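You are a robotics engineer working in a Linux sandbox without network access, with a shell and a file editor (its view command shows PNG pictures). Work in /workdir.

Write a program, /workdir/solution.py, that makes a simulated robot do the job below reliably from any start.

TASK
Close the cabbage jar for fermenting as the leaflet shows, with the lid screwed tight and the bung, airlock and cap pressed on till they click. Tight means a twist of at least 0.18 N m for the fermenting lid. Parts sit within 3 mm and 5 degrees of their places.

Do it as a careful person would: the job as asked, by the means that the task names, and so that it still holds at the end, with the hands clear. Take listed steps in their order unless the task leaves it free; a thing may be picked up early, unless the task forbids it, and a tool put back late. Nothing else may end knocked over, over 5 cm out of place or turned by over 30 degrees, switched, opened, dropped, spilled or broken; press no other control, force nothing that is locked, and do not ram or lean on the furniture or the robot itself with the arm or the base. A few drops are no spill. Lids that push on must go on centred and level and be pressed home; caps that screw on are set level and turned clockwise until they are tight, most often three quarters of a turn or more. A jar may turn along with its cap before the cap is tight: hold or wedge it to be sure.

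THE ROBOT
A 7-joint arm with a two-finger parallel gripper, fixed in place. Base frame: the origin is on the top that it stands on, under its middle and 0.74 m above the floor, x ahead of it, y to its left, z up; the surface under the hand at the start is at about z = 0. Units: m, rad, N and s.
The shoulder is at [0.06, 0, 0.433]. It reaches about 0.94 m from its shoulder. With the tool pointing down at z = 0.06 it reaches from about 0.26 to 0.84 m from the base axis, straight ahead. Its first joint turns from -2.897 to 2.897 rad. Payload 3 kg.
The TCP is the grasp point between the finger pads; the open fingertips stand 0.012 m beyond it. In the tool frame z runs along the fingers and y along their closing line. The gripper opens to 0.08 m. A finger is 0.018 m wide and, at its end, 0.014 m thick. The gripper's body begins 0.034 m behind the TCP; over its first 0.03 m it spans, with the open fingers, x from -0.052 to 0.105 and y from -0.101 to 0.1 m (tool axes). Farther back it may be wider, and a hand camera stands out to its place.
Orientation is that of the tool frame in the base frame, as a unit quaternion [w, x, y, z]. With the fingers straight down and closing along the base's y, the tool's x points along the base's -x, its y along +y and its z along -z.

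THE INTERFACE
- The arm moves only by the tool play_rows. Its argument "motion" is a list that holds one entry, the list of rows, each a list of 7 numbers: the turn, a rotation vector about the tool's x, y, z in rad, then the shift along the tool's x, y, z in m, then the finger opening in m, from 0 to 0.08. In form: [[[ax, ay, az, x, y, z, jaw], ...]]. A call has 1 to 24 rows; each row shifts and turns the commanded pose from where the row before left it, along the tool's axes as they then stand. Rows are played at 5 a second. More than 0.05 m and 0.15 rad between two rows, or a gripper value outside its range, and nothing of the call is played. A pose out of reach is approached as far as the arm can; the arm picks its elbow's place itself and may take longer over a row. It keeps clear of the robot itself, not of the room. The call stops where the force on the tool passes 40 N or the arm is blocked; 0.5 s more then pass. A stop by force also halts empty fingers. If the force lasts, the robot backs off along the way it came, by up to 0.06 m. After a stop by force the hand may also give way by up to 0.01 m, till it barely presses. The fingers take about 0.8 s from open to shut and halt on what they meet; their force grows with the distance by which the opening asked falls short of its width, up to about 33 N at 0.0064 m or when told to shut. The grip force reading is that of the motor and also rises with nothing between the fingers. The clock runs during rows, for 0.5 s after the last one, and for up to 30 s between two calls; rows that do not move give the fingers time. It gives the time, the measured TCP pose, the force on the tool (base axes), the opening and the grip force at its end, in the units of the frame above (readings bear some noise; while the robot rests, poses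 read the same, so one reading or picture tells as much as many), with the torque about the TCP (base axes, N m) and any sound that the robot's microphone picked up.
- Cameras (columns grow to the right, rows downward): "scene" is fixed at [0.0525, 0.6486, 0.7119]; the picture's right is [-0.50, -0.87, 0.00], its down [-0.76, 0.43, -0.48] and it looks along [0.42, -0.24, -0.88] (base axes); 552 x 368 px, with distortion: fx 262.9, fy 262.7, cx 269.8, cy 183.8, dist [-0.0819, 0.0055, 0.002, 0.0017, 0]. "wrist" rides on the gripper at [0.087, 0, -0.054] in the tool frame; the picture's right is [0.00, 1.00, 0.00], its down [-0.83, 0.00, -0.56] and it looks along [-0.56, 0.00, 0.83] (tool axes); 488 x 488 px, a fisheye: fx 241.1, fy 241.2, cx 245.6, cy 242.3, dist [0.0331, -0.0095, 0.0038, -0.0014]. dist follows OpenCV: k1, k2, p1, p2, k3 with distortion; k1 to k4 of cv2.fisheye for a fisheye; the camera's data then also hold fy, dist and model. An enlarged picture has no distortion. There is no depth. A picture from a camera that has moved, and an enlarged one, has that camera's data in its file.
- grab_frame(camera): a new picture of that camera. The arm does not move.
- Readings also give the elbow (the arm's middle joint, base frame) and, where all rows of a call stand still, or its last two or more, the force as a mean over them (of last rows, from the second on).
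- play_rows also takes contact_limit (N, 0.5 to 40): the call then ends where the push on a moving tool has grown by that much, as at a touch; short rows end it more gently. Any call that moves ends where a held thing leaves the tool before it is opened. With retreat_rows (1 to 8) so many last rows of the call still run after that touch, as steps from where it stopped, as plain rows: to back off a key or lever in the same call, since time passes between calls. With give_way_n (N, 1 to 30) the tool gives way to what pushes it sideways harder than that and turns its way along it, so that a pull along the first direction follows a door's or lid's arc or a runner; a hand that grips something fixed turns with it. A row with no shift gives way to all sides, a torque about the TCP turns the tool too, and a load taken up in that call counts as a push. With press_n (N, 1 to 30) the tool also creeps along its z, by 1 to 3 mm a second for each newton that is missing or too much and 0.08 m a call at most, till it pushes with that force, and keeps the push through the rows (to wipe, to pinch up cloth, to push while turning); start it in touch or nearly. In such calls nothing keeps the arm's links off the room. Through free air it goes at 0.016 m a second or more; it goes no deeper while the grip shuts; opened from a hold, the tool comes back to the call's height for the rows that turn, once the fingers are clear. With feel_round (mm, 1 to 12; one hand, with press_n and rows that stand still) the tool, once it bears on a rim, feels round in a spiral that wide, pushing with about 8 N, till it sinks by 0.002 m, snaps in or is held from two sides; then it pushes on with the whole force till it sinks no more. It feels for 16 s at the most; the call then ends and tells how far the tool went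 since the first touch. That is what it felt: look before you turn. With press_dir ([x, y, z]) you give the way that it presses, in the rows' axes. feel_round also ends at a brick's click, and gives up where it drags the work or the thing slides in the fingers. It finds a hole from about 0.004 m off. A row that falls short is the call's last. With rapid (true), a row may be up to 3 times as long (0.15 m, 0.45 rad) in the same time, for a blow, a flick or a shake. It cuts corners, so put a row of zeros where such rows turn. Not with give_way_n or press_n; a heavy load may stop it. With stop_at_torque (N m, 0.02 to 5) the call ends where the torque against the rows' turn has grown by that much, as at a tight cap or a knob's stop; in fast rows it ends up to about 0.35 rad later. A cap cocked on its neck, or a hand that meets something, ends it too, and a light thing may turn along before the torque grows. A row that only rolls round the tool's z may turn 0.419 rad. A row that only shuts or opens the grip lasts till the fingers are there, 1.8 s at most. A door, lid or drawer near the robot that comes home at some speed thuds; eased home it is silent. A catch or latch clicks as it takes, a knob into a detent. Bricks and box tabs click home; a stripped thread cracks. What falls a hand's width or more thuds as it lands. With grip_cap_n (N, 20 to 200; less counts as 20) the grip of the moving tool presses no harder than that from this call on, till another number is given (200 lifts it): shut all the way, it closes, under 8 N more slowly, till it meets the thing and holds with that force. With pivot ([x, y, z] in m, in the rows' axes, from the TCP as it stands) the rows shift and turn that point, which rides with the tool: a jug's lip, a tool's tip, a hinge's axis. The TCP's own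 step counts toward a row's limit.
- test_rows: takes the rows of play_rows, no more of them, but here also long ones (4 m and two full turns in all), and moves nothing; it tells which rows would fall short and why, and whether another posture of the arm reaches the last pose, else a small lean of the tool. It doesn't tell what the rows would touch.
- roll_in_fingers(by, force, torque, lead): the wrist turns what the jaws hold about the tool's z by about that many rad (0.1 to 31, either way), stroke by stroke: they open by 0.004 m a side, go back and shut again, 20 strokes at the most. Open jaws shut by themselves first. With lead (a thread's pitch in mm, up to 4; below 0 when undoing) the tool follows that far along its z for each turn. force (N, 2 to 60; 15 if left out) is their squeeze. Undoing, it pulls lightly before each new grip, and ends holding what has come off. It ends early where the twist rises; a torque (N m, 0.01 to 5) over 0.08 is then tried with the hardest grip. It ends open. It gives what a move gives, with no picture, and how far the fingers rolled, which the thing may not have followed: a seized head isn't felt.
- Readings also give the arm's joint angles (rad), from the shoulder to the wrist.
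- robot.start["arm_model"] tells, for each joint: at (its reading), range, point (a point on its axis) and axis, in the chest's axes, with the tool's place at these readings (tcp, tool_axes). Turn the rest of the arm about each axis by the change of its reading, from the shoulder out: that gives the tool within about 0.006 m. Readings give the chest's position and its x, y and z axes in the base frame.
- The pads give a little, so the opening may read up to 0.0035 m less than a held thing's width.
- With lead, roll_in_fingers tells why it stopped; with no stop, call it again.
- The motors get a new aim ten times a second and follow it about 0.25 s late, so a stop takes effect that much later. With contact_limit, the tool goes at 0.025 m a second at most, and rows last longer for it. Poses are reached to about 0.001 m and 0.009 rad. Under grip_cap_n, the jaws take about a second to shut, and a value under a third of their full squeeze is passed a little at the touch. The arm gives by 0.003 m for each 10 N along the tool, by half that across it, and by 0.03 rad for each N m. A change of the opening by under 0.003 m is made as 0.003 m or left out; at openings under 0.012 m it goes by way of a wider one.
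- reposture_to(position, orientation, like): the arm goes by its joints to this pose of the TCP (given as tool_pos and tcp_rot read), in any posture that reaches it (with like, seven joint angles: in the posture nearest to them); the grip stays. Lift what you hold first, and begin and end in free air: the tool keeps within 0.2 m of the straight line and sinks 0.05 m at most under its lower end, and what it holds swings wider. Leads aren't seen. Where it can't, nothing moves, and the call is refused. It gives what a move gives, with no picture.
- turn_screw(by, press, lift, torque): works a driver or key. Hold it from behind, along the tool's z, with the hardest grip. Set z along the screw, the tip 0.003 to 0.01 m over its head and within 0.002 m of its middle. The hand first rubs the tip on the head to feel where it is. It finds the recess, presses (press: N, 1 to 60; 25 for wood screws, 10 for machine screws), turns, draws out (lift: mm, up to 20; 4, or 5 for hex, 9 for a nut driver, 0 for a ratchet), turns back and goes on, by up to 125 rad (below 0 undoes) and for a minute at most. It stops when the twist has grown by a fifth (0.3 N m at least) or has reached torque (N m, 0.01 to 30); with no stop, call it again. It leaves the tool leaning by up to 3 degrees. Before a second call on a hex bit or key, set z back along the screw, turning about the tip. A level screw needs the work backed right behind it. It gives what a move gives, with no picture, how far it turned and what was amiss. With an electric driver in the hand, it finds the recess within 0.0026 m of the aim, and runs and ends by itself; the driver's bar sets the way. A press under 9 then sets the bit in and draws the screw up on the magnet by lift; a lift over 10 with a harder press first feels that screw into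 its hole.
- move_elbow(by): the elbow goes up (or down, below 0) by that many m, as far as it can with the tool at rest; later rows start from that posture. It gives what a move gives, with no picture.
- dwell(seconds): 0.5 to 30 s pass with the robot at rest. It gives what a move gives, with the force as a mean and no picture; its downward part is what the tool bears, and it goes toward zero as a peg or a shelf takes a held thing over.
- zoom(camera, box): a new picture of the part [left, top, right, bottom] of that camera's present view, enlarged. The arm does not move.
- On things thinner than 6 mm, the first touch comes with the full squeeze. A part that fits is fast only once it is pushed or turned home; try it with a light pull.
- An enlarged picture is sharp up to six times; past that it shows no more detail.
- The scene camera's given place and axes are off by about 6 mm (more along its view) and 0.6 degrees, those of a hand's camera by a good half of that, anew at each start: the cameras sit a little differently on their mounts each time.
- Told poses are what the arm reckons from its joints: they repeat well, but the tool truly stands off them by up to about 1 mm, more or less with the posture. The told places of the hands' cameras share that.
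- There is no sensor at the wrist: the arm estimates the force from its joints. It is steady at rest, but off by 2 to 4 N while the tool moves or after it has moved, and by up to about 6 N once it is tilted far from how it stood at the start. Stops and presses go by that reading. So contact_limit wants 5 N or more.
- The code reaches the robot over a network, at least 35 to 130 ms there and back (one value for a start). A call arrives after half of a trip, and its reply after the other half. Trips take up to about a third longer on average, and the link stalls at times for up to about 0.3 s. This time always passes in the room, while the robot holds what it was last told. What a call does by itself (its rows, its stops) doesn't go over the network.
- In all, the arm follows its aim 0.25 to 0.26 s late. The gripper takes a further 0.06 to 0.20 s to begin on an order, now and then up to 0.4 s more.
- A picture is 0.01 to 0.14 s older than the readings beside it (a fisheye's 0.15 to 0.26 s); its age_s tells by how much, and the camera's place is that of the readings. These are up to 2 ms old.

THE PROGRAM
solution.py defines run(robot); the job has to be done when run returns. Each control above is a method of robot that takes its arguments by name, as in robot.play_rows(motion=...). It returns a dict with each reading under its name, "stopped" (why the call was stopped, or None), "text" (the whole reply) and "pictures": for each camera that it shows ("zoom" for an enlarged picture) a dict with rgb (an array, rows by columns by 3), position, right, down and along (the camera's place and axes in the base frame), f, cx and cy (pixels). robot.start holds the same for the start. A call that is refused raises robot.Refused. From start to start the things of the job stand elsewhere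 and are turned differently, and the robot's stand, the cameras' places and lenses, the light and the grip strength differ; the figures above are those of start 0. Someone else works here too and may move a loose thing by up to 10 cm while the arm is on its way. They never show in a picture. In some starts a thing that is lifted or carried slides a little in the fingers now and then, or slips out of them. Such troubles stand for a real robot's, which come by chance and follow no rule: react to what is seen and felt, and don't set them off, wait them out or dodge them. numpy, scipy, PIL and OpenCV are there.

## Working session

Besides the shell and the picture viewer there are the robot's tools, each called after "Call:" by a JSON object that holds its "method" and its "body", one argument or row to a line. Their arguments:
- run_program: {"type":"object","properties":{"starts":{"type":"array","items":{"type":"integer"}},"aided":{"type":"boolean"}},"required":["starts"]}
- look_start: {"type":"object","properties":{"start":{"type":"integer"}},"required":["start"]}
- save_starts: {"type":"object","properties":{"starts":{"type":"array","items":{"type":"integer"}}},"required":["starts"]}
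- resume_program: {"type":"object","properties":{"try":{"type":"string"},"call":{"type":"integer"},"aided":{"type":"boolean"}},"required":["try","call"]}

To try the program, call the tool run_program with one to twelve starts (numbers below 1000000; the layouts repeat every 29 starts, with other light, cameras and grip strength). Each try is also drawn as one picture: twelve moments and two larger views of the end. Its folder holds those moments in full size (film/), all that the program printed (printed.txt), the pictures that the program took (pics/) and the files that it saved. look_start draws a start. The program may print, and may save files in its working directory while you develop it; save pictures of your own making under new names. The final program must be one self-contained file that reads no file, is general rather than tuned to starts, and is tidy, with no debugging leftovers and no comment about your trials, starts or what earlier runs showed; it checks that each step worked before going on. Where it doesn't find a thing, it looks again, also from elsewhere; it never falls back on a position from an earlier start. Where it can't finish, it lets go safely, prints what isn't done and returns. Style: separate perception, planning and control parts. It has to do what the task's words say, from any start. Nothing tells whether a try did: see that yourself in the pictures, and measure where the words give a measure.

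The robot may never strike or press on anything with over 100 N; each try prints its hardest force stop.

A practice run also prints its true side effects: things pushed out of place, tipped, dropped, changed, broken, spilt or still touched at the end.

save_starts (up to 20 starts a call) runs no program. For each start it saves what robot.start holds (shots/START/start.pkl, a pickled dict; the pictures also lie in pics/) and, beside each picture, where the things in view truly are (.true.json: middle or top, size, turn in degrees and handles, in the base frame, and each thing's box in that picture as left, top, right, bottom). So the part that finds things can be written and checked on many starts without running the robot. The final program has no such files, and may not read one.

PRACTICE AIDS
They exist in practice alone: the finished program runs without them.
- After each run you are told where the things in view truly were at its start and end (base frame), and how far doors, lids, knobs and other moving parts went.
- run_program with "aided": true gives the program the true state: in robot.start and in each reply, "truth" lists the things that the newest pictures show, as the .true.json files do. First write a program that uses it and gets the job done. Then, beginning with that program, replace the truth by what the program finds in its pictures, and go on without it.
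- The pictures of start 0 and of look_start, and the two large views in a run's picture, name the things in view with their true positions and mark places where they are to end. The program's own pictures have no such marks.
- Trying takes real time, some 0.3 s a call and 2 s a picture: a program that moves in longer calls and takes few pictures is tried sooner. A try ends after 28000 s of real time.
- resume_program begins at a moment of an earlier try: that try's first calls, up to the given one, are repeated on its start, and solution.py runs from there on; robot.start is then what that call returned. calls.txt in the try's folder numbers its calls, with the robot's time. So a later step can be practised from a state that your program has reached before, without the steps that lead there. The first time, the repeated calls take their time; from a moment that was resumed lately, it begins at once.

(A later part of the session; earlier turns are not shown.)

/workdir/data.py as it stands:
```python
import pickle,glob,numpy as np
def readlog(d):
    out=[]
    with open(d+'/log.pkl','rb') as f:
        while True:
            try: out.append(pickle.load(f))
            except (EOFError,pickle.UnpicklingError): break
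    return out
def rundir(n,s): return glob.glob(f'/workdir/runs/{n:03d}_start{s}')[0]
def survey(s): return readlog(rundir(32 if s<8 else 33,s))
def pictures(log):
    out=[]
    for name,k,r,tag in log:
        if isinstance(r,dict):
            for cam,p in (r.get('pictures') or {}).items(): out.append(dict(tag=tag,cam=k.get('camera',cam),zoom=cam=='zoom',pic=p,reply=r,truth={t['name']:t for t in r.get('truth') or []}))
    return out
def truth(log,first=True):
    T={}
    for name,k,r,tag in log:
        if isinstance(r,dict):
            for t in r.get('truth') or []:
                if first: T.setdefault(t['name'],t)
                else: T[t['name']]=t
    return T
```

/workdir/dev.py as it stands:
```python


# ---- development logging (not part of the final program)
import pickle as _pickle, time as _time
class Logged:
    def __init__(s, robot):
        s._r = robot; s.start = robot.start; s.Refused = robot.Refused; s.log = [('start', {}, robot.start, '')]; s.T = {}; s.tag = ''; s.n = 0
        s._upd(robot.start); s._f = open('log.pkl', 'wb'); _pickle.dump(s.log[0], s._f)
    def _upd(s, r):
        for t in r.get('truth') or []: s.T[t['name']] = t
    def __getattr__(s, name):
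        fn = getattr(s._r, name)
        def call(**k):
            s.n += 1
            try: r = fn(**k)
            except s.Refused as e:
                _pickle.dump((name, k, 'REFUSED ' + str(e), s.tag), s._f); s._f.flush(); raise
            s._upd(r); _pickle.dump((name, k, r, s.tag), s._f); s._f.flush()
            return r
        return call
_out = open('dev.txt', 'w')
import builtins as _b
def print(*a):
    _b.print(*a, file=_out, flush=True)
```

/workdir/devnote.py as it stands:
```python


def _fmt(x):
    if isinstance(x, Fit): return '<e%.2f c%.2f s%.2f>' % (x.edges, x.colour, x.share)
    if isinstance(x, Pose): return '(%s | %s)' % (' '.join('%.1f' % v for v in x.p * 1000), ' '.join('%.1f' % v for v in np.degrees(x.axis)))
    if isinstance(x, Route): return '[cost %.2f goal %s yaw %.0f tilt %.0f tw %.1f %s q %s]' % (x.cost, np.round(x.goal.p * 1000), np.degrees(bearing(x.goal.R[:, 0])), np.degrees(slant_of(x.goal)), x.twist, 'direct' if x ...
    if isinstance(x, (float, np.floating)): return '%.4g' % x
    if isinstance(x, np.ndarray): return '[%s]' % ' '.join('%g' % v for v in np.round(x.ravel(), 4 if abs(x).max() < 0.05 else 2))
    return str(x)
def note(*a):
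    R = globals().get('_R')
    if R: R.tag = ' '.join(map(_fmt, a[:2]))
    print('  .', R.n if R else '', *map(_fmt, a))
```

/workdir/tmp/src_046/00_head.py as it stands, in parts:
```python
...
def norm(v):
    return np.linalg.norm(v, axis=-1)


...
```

```bash
cd /workdir; cat > ev.py <<'EOF'
# ev.py RUN... : third-party moves and slips in aided runs
import sys,glob,numpy as np
from data import *
for run in sys.argv[1:]:
  for d in sorted(glob.glob('runs/%03d_start*'%int(run))):
    try: log=readlog(d)
    except Exception as e: continue
    last={}; prev=None
    for i,(n,k,r,tag) in enumerate(log):
        if not(isinstance(r,dict) and r.get('truth') and 'tool_pos' in r): continue
        for t in r['truth']:
            nm=t['name']; c=np.array(t['centre'])
            if nm in last:
                c0,t0,h0=last[nm]
                held0=np.linalg.norm(c0-h0)<0.06; held=np.linalg.norm(c-r['tool_pos'])<0.06
                if not held0 and not held and np.linalg.norm(c-c0)>0.01: print(d[5:],i,'MOVED',nm,np.round(c0*1000),np.round(c*1000),'tilt',t0,t.get('tilt'),'hand',np.round(np.array(r['tool_pos'])*1000),tag[:25])
                if 'left the tool' in (r.get('stopped') or '') and held0: print(d[5:],i,'SLIP ',nm,np.round(c0*1000),np.round(c*1000),'tilt',t0,t.get('tilt'),'hand',np.round(np.array(r['tool_pos'])*1000),n)
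            last[nm]=(c,t.get('tilt'),np.array(r['tool_pos']))
EOF
python ev.py $(seq 20 46) 55 2>&1 | cut -c1-190 | head -70
```

```text
034_start13 38 SLIP  follower disc [ 487. -353.   25.] [ 494. -350.   25.] tilt 0 0 hand [ 488. -353.   96.] play_rows
037_start13 141 MOVED fermenting lid [ 651. -351.  155.] [ 652. -351.   21.] tilt 0 0 hand [ 650. -352.  342.] route [cost 0.73 goal [ 3
037_start13 159 SLIP  fermenting lid [ 651. -351.   74.] [ 638. -361.   21.] tilt 0 0 hand [ 651. -350.  168.] play_rows
039_start0 33 MOVED follower disc [ 67. 604.  25.] [121. 580.  25.] tilt 0 0 hand [ 69. 602.  95.] route [cost 0.63 goal [ 6
039_start0 34 MOVED follower disc [121. 580.  25.] [135. 573.  25.] tilt 0 0 hand [ 69. 602.  95.] route [cost 0.63 goal [ 6
039_start14 135 MOVED fermenting lid [686. 198.  21.] [734. 235.  21.] tilt 0 0 hand [686. 196.  94.] route [cost 0.76 goal [68
039_start14 136 MOVED fermenting lid [734. 235.  21.] [743. 243.  21.] tilt 0 0 hand [686. 196.  94.] route [cost 0.76 goal [68
039_start14 330 SLIP  rubber bung [372. 377.  11.] [372. 376.  11.] tilt 0 0 hand [372. 377.  25.] play_rows
039_start9 103 MOVED rim seal [726. 454.   6.] [719. 393.   6.] tilt 0 0 hand [692. 434.  49.] correction 0.003206
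039_start9 104 MOVED rim seal [719. 393.   6.] [718. 382.   6.] tilt 0 0 hand [692. 435.  24.] correction 0.003206
039_start9 127 SLIP  rim seal [718. 381.  61.] [717. 384.   6.] tilt 0 0 hand [684. 363. 183.] play_rows
046_start1 358 SLIP  airlock [327. 474. 343.] [492. 654.  26.] tilt 90 68 hand [358. 466. 353.] reposture_to
046_start1 359 MOVED airlock [492. 654.  26.] [508. 666.  17.] tilt 68 90 hand [358. 466. 352.] route [cost 0.43 goal [43
046_start2 221 SLIP  rubber bung [404. -94.  11.] [403. -95.  11.] tilt 0 0 hand [404. -94.  28.] play_rows
046_start2 221 SLIP  airlock [ 449. -117.   17.] [ 449. -117.   17.] tilt 90 90 hand [404. -94.  28.] play_rows
046_start3 108 SLIP  rim seal [747. 469.   6.] [738. 468.   6.] tilt 0 0 hand [706. 473.  70.] play_rows
046_start3 300 MOVED airlock [368. 381.  17.] [372. 367.  17.] tilt 90 90 hand [414. 418. 100.] route [cost 0.78 goal [38
046_start3 301 MOVED airlock [372. 367.  17.] [358. 289.  17.] tilt 90 90 hand [414. 417.  57.] route [cost 0.78 goal [38
046_start4 181 SLIP  rim seal [255. 253. 146.] [254. 253. 146.] tilt 1 1 hand [254. 252. 225.] play_rows
046_start4 181 SLIP  fermenting lid [255. 254. 162.] [254. 255. 162.] tilt 0 1 hand [254. 252. 225.] play_rows
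046_start4 203 MOVED follower disc [251. 262. 120.] [253. 268. 173.] tilt 0 1 hand [258. 261. 235.] gripped lid
046_start4 203 MOVED stoneware weight [251. 262. 119.] [253. 268. 173.] tilt 0 1 hand [258. 261. 235.] gripped lid
046_start4 203 MOVED cabbage jar [255. 260.  79.] [257. 265. 133.] tilt 0 1 hand [258. 261. 235.] gripped lid
046_start4 204 MOVED follower disc [253. 268. 173.] [254. 268. 281.] tilt 1 2 hand [260. 262. 343.] gripped lid
046_start4 204 MOVED stoneware weight [253. 268. 173.] [254. 268. 281.] tilt 1 2 hand [260. 262. 343.] gripped lid
046_start4 204 MOVED cabbage jar [257. 265. 133.] [258. 264. 241.] tilt 1 2 hand [260. 262. 343.] gripped lid
046_start4 205 MOVED follower disc [254. 268. 281.] [249. 262. 310.] tilt 2 2 hand [257. 262. 372.] route [cost 0.76 goal [25
046_start4 205 MOVED stoneware weight [254. 268. 281.] [249. 262. 309.] tilt 2 2 hand [257. 262. 372.] route [cost 0.76 goal [25
046_start4 205 MOVED cabbage jar [258. 264. 241.] [254. 263. 270.] tilt 2 2 hand [257. 262. 372.] route [cost 0.76 goal [25
046_start4 207 MOVED follower disc [249. 262. 310.] [247. 260. 170.] tilt 2 2 hand [255. 261. 232.] route [cost 0.76 goal [25
046_start4 207 MOVED stoneware weight [249. 262. 309.] [247. 260. 170.] tilt 2 2 hand [255. 261. 232.] route [cost 0.76 goal [25
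046_start4 207 MOVED cabbage jar [254. 263. 270.] [252. 261. 130.] tilt 2 2 hand [255. 261. 232.] route [cost 0.76 goal [25
046_start4 208 MOVED follower disc [247. 260. 170.] [249. 259. 146.] tilt 2 2 hand [257. 260. 208.] route [cost 0.76 goal [25
046_start4 208 MOVED stoneware weight [247. 260. 170.] [249. 260. 145.] tilt 2 2 hand [257. 260. 208.] route [cost 0.76 goal [25
046_start4 208 MOVED cabbage jar [252. 261. 130.] [254. 260. 106.] tilt 2 2 hand [257. 260. 208.] route [cost 0.76 goal [25
046_start4 216 MOVED stoneware weight [250. 261. 148.] [248. 262. 311.] tilt 1 1 hand [257. 261. 370.] in hand lid
046_start4 216 MOVED cabbage jar [255. 262. 108.] [252. 263. 271.] tilt 1 1 hand [257. 261. 370.] in hand lid
046_start4 217 MOVED stoneware weight [248. 262. 311.] [113. 495. 310.] tilt 1 2 hand [121. 494. 370.] route [cost 0.43 goal [12
046_start4 217 MOVED cabbage jar [252. 263. 271.] [118. 494. 271.] tilt 1 2 hand [121. 494. 370.] route [cost 0.43 goal [12
046_start4 219 MOVED cabbage jar [118. 494. 271.] [120. 495.  71.] tilt 2 2 hand [123. 496. 170.] route [cost 0.43 goal [12
046_start4 220 MOVED cabbage jar [120. 495.  71.] [116. 496. 271.] tilt 2 2 hand [118. 496. 370.] route [cost 0.43 goal [12
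046_start4 223 MOVED cabbage jar [119. 495. 271.] [119. 494.  72.] tilt 2 4 hand [122. 497. 171.] route [cost 0.43 goal [12
046_start4 224 MOVED cabbage jar [119. 494.  72.] [119. 492. 270.] tilt 4 3 hand [122. 494. 369.] route [cost 0.43 goal [12
046_start4 227 MOVED cabbage jar [119. 492. 272.] [119. 491.  72.] tilt 4 4 hand [121. 494. 171.] route [cost 0.43 goal [12
046_start4 228 MOVED cabbage jar [119. 491.  72.] [118. 490. 272.] tilt 4 4 hand [121. 493. 370.] route [cost 0.43 goal [12
046_start4 231 MOVED cabbage jar [119. 492. 272.] [120. 491.  72.] tilt 4 4 hand [122. 494. 171.] route [cost 0.43 goal [12
046_start5 38 SLIP  follower disc [ 344. -445.   25.] [ 341. -446.   25.] tilt 0 0 hand [ 344. -446.   96.] play_rows
046_start5 159 SLIP  fermenting lid [ 435. -733.   21.] [ 433. -702.   21.] tilt 0 0 hand [ 429. -721.   95.] play_rows
046_start5 272 SLIP  rubber bung [ 378. -398.   66.] [ 377. -398.   11.] tilt 0 0 hand [ 379. -400.  176.] play_rows
046_start5 341 SLIP  airlock [  29. -218.   17.] [  38. -228.   17.] tilt 90 90 hand [  54. -236.   63.] play_rows
055_start4 79 MOVED rubber bung [121. 494.  11.] [150. 438.  12.] tilt 0 64 hand [122. 494.  81.] route [cost 0.97 goal [12
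```

```bash
cd /workdir; cat src/20_see.py; python - <<'EOF'
from data import *
log=readlog(rundir(46,'2')); print(log[221][2]['stopped'])
log=readlog(rundir(46,'1'))
for i in range(354,360):
    n,k,r,t=log[i]; print(i,n,r.get('time'),r.get('tool_pos'),r.get('joint angles'),r.get('stopped'))
EOF
```

```text
# ======================================================================================
# Perception
# ======================================================================================

class Camera:
    """What this start has taught about a camera: its mounting error and its colour cast."""

    def __init__(self):
        self.error = np.zeros(6)
        self.wood_seen = []

    @property
    def wood(self):
        return np.median(self.wood_seen, 0) if self.wood_seen else np.array([0.24, -0.45, 4.95])


class View:
    """A picture with its geometry. hand lists the robot's own solids in front of it."""

    def __init__(self, picture, camera, hand=()):
        self.camera, self.hand = camera, list(hand)
        axes = np.transpose([picture["right"], picture["down"], picture["along"]])
        self.told = Pose(picture["position"], Rotation.from_matrix(axes).as_matrix())
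        self.focal = np.array([picture["f"], picture.get("fy", picture["f"])], float)
        self.centre = np.array([picture["cx"], picture["cy"]], float)
        self.fisheye = picture.get("model") == "fisheye"
        self.dist = np.array(picture.get("dist", np.zeros(5)), float)
        self.rgb = np.ascontiguousarray(picture["rgb"], np.uint8)
        self.size = np.array(self.rgb.shape[1::-1])
        red, green, blue = np.moveaxis(np.log(cv2.GaussianBlur(
            self.rgb.astype(np.float32), (0, 0), 0.6) + 6), 2, 0)
        self.tint = np.stack([red - green, blue - green, green], -1)
        self.cache = {}

    def learn_wood(self):
        woody = ((self.tint > (0.12, -0.9, 4.0)) & (self.tint < (0.5, -0.22, 6.0))).all(-1)
        if woody.mean() > 0.05:
            self.camera.wood_seen.append(np.median(self.tint[woody], 0))

    def pose(self, error=None):
        error = self.camera.error if error is None else error
        return self.told @ Pose(error[:3], turn(error[3:]))

    @property
    def eye(self):
        return self.pose().p

    @property
    def tool(self):
        """The pose of the tool that carries the camera; steadier than the arm's own reading."""
        return self.told @ CAMERA.inverse()

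    def unscreened(self):
        """This view, for looking at the hand itself."""
        view = copy.copy(self)
        view.hand = []
        return view

    def pixel_size(self, point):
        """The length at a point that one pixel spans."""
        return norm(point - self.eye) / self.focal[0]

    def project(self, points, error=None):
        """Pixel coordinates; far outside the picture for points that the lens cannot see."""
        local = self.pose(error).local(points)
        across = np.maximum(norm(local[..., :2]), 1e-9)
        angle = np.arctan2(across, local[..., 2])
        if self.fisheye:
            bent = angle * np.polyval([*self.dist[::-1], 1], angle ** 2)
            plane = local[..., :2] * (bent / across)[..., None]
        else:
            plane = local[..., :2] / np.maximum(local[..., 2:], 1e-6)
            if self.dist.any():
                k1, k2, p1, p2, k3 = self.dist
                r2 = (plane ** 2).sum(-1, keepdims=True)
                plane = (plane * (1 + r2 * (k1 + r2 * (k2 + r2 * k3)) + 2 * (plane @ (p2, p1))[..., None])
                         + r2 * (p2, p1))
        return np.where((angle < 1.06)[..., None], plane * self.focal + self.centre, -1e4)

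    def at_height(self, pixels, z):
        """The points at height z that the pixels look at (NaN above the horizon)."""
        plane = ((np.reshape(pixels, (-1, 2)) - self.centre) / self.focal)[:, None]
        undistort = cv2.fisheye.undistortPoints if self.fisheye else cv2.undistortPoints
        plane = undistort(plane, np.eye(3), self.dist)[:, 0]
        pose = self.pose()
        rays = np.c_[plane, np.ones(len(plane))] @ pose.R.T
        length = np.where(rays[:, 2] < -0.05, (z - pose.p[2]) / np.minimum(rays[:, 2], -0.05), np.nan)
        return pose.p + rays * length[:, None]

    def contains(self, pixels, border=2):
        return ((pixels >= border) & (pixels <= self.size - 1 - border)).all(-1)

    def shows(self, points, screens=()):
        """Whether the points are in the picture, and behind neither the hand nor a screen."""
        shown, eye = self.contains(self.project(points)), self.eye
        for solid in [*self.hand, *screens]:
            shown &= ~solid.hides(points, eye)
        return shown

    def _cached(self, key, make):
        if key not in self.cache:
            self.cache[key] = make()
        return self.cache[key]

    def likeness(self, colour, blur=0):
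        """How well each pixel matches a colour range, 0 to 1."""
        def make():
            if blur:
                return cv2.GaussianBlur(self.likeness(colour), (0, 0), blur)
            low, high = np.transpose(colour) + self.camera.wood
            depth = np.minimum(self.tint - low, high - self.tint) / (0.06, 0.08, 0.25)
            return np.clip(depth + 0.5, 0, 1).min(-1).astype(np.float32)
        return self._cached((colour, blur), make)

    @property
    def lab(self):
        return self._cached("lab", lambda: cv2.GaussianBlur(
            cv2.cvtColor(self.rgb, cv2.COLOR_RGB2LAB) * np.float32([0.6, 1, 1]), (0, 0), 0.8))

    def edge_field(self, blur):
        """Saturated structure tensor (xx, xy, yy), spread out so that near misses score."""
        def make():
            if blur:
                return cv2.GaussianBlur(self.edge_field(0), (0, 0), blur) * np.float32(np.sqrt(blur))
            gx, gy = (cv2.Sobel(self.lab, -1, *order, scale=1 / 8) for order in ((1, 0), (0, 1)))
            tensor = np.stack([(a * b).sum(-1) for a, b in ((gx, gx), (gx, gy), (gy, gy))], -1)
            return tensor / (tensor[..., :1] + tensor[..., 2:] + 16)
        return self._cached(("edges", blur), make)

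    def find_edges(self, pixels, normals, reach):
        """Offset along each normal to the best edge within reach, and that edge's contrast."""
        ticks = np.arange(-reach - 1.5, reach + 1.51, 0.5)
        line = pixels[:, None] + ticks[None, :, None] * normals[:, None]
        side = (normals[:, ::-1] * (1, -1))[:, None]
        profile = sum(sample(self.lab, line + k * side) for k in (-1.5, 0, 1.5)) / 3
        step = norm(profile[:, 4:] - profile[:, :-4])
        before, here, after, ticks = step[:, :-2], step[:, 1:-1], step[:, 2:], ticks[3:-3]
        merit = (np.minimum(here, 20) * ((here >= before) & (here > after))
                 * np.exp(-0.5 * (ticks / (0.7 * reach)) ** 2))
        pick = np.arange(len(pixels)), merit.argmax(1)
        a, b, c = before[pick], here[pick], after[pick]
        offset = ticks[pick[1]] + 0.25 * (a - c) / np.minimum(a - 2 * b + c, -1e-6)
        found = merit[pick] > 0
        return np.where(found, offset, 0), np.where(found, b, 0)


def sample(image, pixels):
    """Bilinear lookup for any array of pixel coordinates; zero outside the picture."""
    points = np.reshape(pixels, (-1, 2)).astype(np.float32)
    padded = np.resize(points, (len(points) // 1024 + 1, 1024, 2))
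    values = cv2.remap(image, padded, None, cv2.INTER_LINEAR).reshape(-1, *image.shape[2:])
    return values[:len(points)].reshape(*np.shape(pixels)[:-1], *image.shape[2:])


class Outline:
    """The points of a shape's edges that a view shows, in the shape's own frame."""

    def __init__(self, view, shape, pose, screens=()):
        eye = pose.local(view.eye)
        lines = shape.lines + [line for solid in shape.solids for line in self._flanks(solid, eye)]
        points, tangents = (np.concatenate(column) for column in zip(*lines))
        sight = unit(eye - points)
        across = unit(np.cross(tangents, sight))
        way = np.linspace(0, 2, 81)[None, 1:, None] ** 2 * shape.size / 2 * sight[:, None]
        open_to_eye = distance(shape.solids, points[:, None] + way).min(1) > -3e-4
        through = np.concatenate([way, -way], 1)
        covered = [distance(shape.solids, (points + side * 0.0015 * across)[:, None] + through).min(1) < 0
                   for side in (1, -1)]
        across[covered[0]] *= -1
        border = covered[0] != covered[1]
        keep = open_to_eye & view.shows(pose @ points, screens)
        self.share = keep.sum() / max(open_to_eye.sum(), 1)
        self.view, self.colour, self.points, self.border = view, shape.colour, points[keep], border[keep]
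        self.pixels = view.project(pose @ self.points)
        along = unit(view.project(pose @ (points + 1e-4 * tangents)[keep]) - self.pixels)
        outward = view.project(pose @ (points + 1e-4 * across)[keep]) - self.pixels
        self.normals = along[:, ::-1] * (1, -1)
        self.normals *= np.where((self.normals * outward).sum(1) < 0, -1, 1)[:, None]

    @staticmethod
    def _flanks(solid, eye):
        if not isinstance(solid, Tube) or solid.half[2] < 0.0035 or norm(eye[:2]) < 1.05 * solid.radius:
            return []
        heights = np.linspace(-0.8, 0.8, int(solid.half[2] / 0.001))[:, None] * solid.half[2] * Z
        spread = np.arccos(solid.radius / norm(eye[:2]))
        return [(solid.pose @ (solid.radius * heading(bearing(eye) + side * spread) + heights),
                 np.tile(Z, (len(heights), 1))) for side in (1, -1)]

    def edge_score(self, pixels, blur):
        nx, ny = self.normals.T
        weights = np.stack([nx * nx, 2 * nx * ny, ny * ny], -1)
        return (sample(self.view.edge_field(blur), pixels) * weights).sum(-1).mean(-1)

    def colour_score(self, pixels, blur, depth):
        """The shape's colour just inside its border, less that just outside."""
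        if self.colour is None or not self.border.any():
            return np.zeros(pixels.shape[:-2])
        likeness, pixels = self.view.likeness(self.colour, blur), pixels[..., self.border, :]
        step = depth * self.normals[self.border]
        return (sample(likeness, pixels - step) - sample(likeness, pixels + step)).mean(-1)


@dataclass
class Fit:
    pose: Pose
    pixel: float           # size of a pixel at the shape
    edges: float = 0.0     # share of the outline that lies on an edge in the picture
    colour: float = 0.0    # contrast of the shape's colour across its border
    share: float = 0.0     # share of the outline that nothing hides

    @property
    def score(self):
        return (self.edges + self.colour) / 2


class Matcher:
    """Fits a shape to one or more views, starting from a guess.

    spread gives the guess's uncertainty as three shifts and three turns, in the given axes and
    about the given pivot; a zero holds that freedom fixed.
    """

    def __init__(self, views, shape, guess, spread, axes=None, pivot=None, screens=()):
        self.views, self.shape, self.screens = views, shape, screens
        self.frame = Pose(guess.p if pivot is None else pivot, axes)
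        self.guess = self.frame.inverse() @ guess
        self.spread = np.array(spread, float)
        self.pixel = views[0].pixel_size(guess.p)
        self.state, self.merit = np.zeros(6), 0.0

    @property
    def pose(self):
        change = self.state * self.spread
        return self.frame @ Pose(change[:3], turn(change[3:])) @ self.guess

    def _outlines(self):
        outlines = (Outline(view, self.shape, self.pose, self.screens) for view in self.views)
        return [outline for outline in outlines if len(outline.points) > 10]

    def _pixels(self, outline, states):
        change = states * self.spread
        points = (self.guess @ outline.points) @ turn(change[:, 3:]).transpose(0, 2, 1)
        return outline.view.project(self.frame @ (points + change[:, None, :3]))

    def _likeness(self, outline, states, blur):
        pixels = self._pixels(outline, states)
        return outline.edge_score(pixels, blur) + outline.colour_score(pixels, blur, 1.5 * blur)

    def _misses(self, outline, reach):
        """For each outline point: how it moves with the state, its nearest edge, and the contrast."""
        pixels = self._pixels(outline, self.state + np.r_[np.zeros((1, 6)), 0.01 * np.eye(6)])
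        slopes = ((pixels[1:] - pixels[0]) * outline.normals).sum(-1).T / 0.01
        return slopes, *outline.view.find_edges(pixels[0], outline.normals, np.ceil(reach))

    def search(self):
        """Random search from coarse to fine, on colour and edges."""
        stride = self.spread * np.repeat((1, self.shape.size / 2), 3) / self.pixel
        random, reach, outlines = np.random.default_rng(0), stride.max(), self._outlines()
        count = min(60 * 2 ** np.count_nonzero(stride > 0.2 * reach), 700)
        while reach > 0.7 and outlines:
            blur = 2 ** int(np.clip(np.log2(reach / 2), 0, 3))
            states = random.normal(size=(count, 6)) * np.minimum(1, reach / np.maximum(stride, 1e-9))
            states = self.state + states * (stride > 0) * (np.arange(count) > 0)[:, None]
            score = np.mean([self._likeness(outline, states, blur) for outline in outlines], 0)
            score -= 0.006 * (states ** 2).sum(1)
            self.state, self.merit = states[score.argmax()], score.max()
            reach /= 2.2
        return self

    def refine(self):
        """Robust least squares on the distances to the nearest edges."""
        slack = max(0.6, 1.5e-4 / self.pixel)
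        for reach in (5 * slack, 3 * slack):
            outlines = self._outlines()
            for _ in range(3 if outlines else 0):
                misses = [self._misses(outline, reach) for outline in outlines]
                slopes, offset, contrast = map(np.concatenate, zip(*misses))
                step = np.zeros(6)
                for _ in range(3):
                    weight = np.clip(contrast / 8, 0, 1) / (1 + ((offset - slopes @ step) / slack) ** 2)
                    weighted = slopes.T * weight * 40 / len(weight) / slack ** 2
                    step = np.linalg.solve(weighted @ slopes + np.eye(6), weighted @ offset - self.state)
                self.state = self.state + step
        return self

    def result(self):
        slack, ratings = max(1.0, 4e-4 / self.pixel), []
        for outline in self._outlines():
            offset, contrast = outline.view.find_edges(outline.pixels, outline.normals, np.ceil(2 * slack))
            ratings.append(((np.clip(contrast / 3 - 0.7, 0, 1) * (abs(offset) <= slack)).mean(),
                            outline.colour_score(outline.pixels, 0, max(1.5, 0.001 / self.pixel)), outline.share))
        return Fit(self.pose, self.pixel, *(np.mean(ratings, 0) if ratings else ()))


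def match(*args, **options):
    return Matcher(*args, **options).search().refine().result()


def on_table(shift, turn_spread=0.0):
    """The spread of something that can only slide and turn on the table."""
    return (shift, shift, 0, 0, 0, turn_spread)


def blobs(view, colour, z, area, wood_around=0.3):
    """Patches of a colour that have about the given area, if they lie at height z, and wood
    around them. Gives each one's place and the heading of its longest extent."""
    mask = cv2.morphologyEx((view.likeness(colour) > 0.5).astype(np.uint8), cv2.MORPH_CLOSE, np.ones((3, 3)))
    count, labels, stats, centres = cv2.connectedComponentsWithStats(mask)
    found = []
    for label, place in zip(range(1, count), view.at_height(centres, z)[1:]):
        if not norm(flat(place)) < 1.15:
            continue
        pixel = view.pixel_size(place)
        if stats[label, 4] < 8 or not 0.15 < stats[label, 4] * pixel ** 2 / area < 4:
            continue
        if not view.shows(place):
            continue
        rows, columns = np.nonzero(labels == label)
        pixels = np.c_[columns, rows].astype(np.float32)
        hull = cv2.convexHull(pixels)[:, 0]
        around = hull + unit(hull - centres[label]) * max(3, 0.008 / pixel)
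        around = np.linspace(around, np.roll(around, 1, 0), 4).reshape(-1, 2)
        if sample(view.likeness(WOOD), around).mean() < wood_around:
            continue
        points = view.at_height(pixels[::len(pixels) // 300 + 1], z)
        if np.isfinite(points).all():
            direction = np.linalg.eigh(np.cov(points.T))[1][:, -1]
            found.append((view.at_height((hull.min(0) + hull.max(0)) / 2, z)[0], bearing(direction)))
    return found
stopped in row 1: the held thing left the tool; the commanded pose is now the measured one
354 play_rows 503.5 [0.3134, 0.4598, 0.0192] [0.967, 1.129, 0.058, 1.407, 0.094, 1.396, 0.147] None
355 play_rows 505.0 [0.3135, 0.4598, 0.019] [0.963, 1.127, 0.059, 1.408, 0.099, 1.393, 0.15] None
356 play_rows 506.4 [0.3401, 0.4875, 0.0558] [0.956, 1.154, 0.059, 1.236, 0.091, 1.541, 0.159] None
357 play_rows 509.0 [0.3409, 0.4885, 0.3453] [0.918, 0.672, 0.103, 1.312, 0.103, 1.943, 0.22] None
358 reposture_to 510.7 [0.3585, 0.466, 0.353] [0.963, 0.553, 0.045, 1.463, -0.014, 1.82, 0.017] the held thing left the tool; the commanded pose is now the measured one
359 play_rows 511.8 [0.3584, 0.466, 0.3515] [0.963, 0.557, 0.047, 1.461, -0.014, 1.824, 0.017] None
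```

```bash
cd /workdir; ls; wc -l src/*; cat build.sh
```

```text
__pycache__
body.py
build.sh
collect.py
colstat.py
data.py
dev.py
dev.txt
devnote.py
devrun.py
dv.py
e1.py
e2.py
ed.py
ev.py
kin0.py
lg.py
lib0.py
meas.py
meas2.py
meas3.py
mkmeta.py
n.sh
pics
prof.py
res.py
runs
sh.py
shots
show.py
solution.py
src
start0
t1.py
t10.py
t11.py
t12.py
t13.py
t14.py
t15.py
t16.py
t17.py
t18.py
t19.py
t2.py
t20.py
t21.py
t22.py
t23.py
t24.py
t25.py
t26.py
t27.py
t28.py
t3.py
t4.py
t5.py
t6.py
t7.py
t8.py
t9.py
tmp
tools.py
top.py
tr.py
tr2.py
tr3.py
tr4.py
x1.py
x2.py
x3.py
x4.py
x5.py
x6.py
x7.py
xs.py
  121 src/00_head.py
  221 src/10_things.py
  331 src/20_see.py
  276 src/21_find.py
   96 src/30_kin.py
  269 src/31_plan.py
  171 src/40_arm.py
  411 src/50_job.py
 1896 total
#!/bin/bash
cd /workdir
if [ "$1" = final ]; then python strip.py > solution.py; else cat src/*.py dev.py devnote.py $1 devrun.py > solution.py; fi
python -c "import solution"
```

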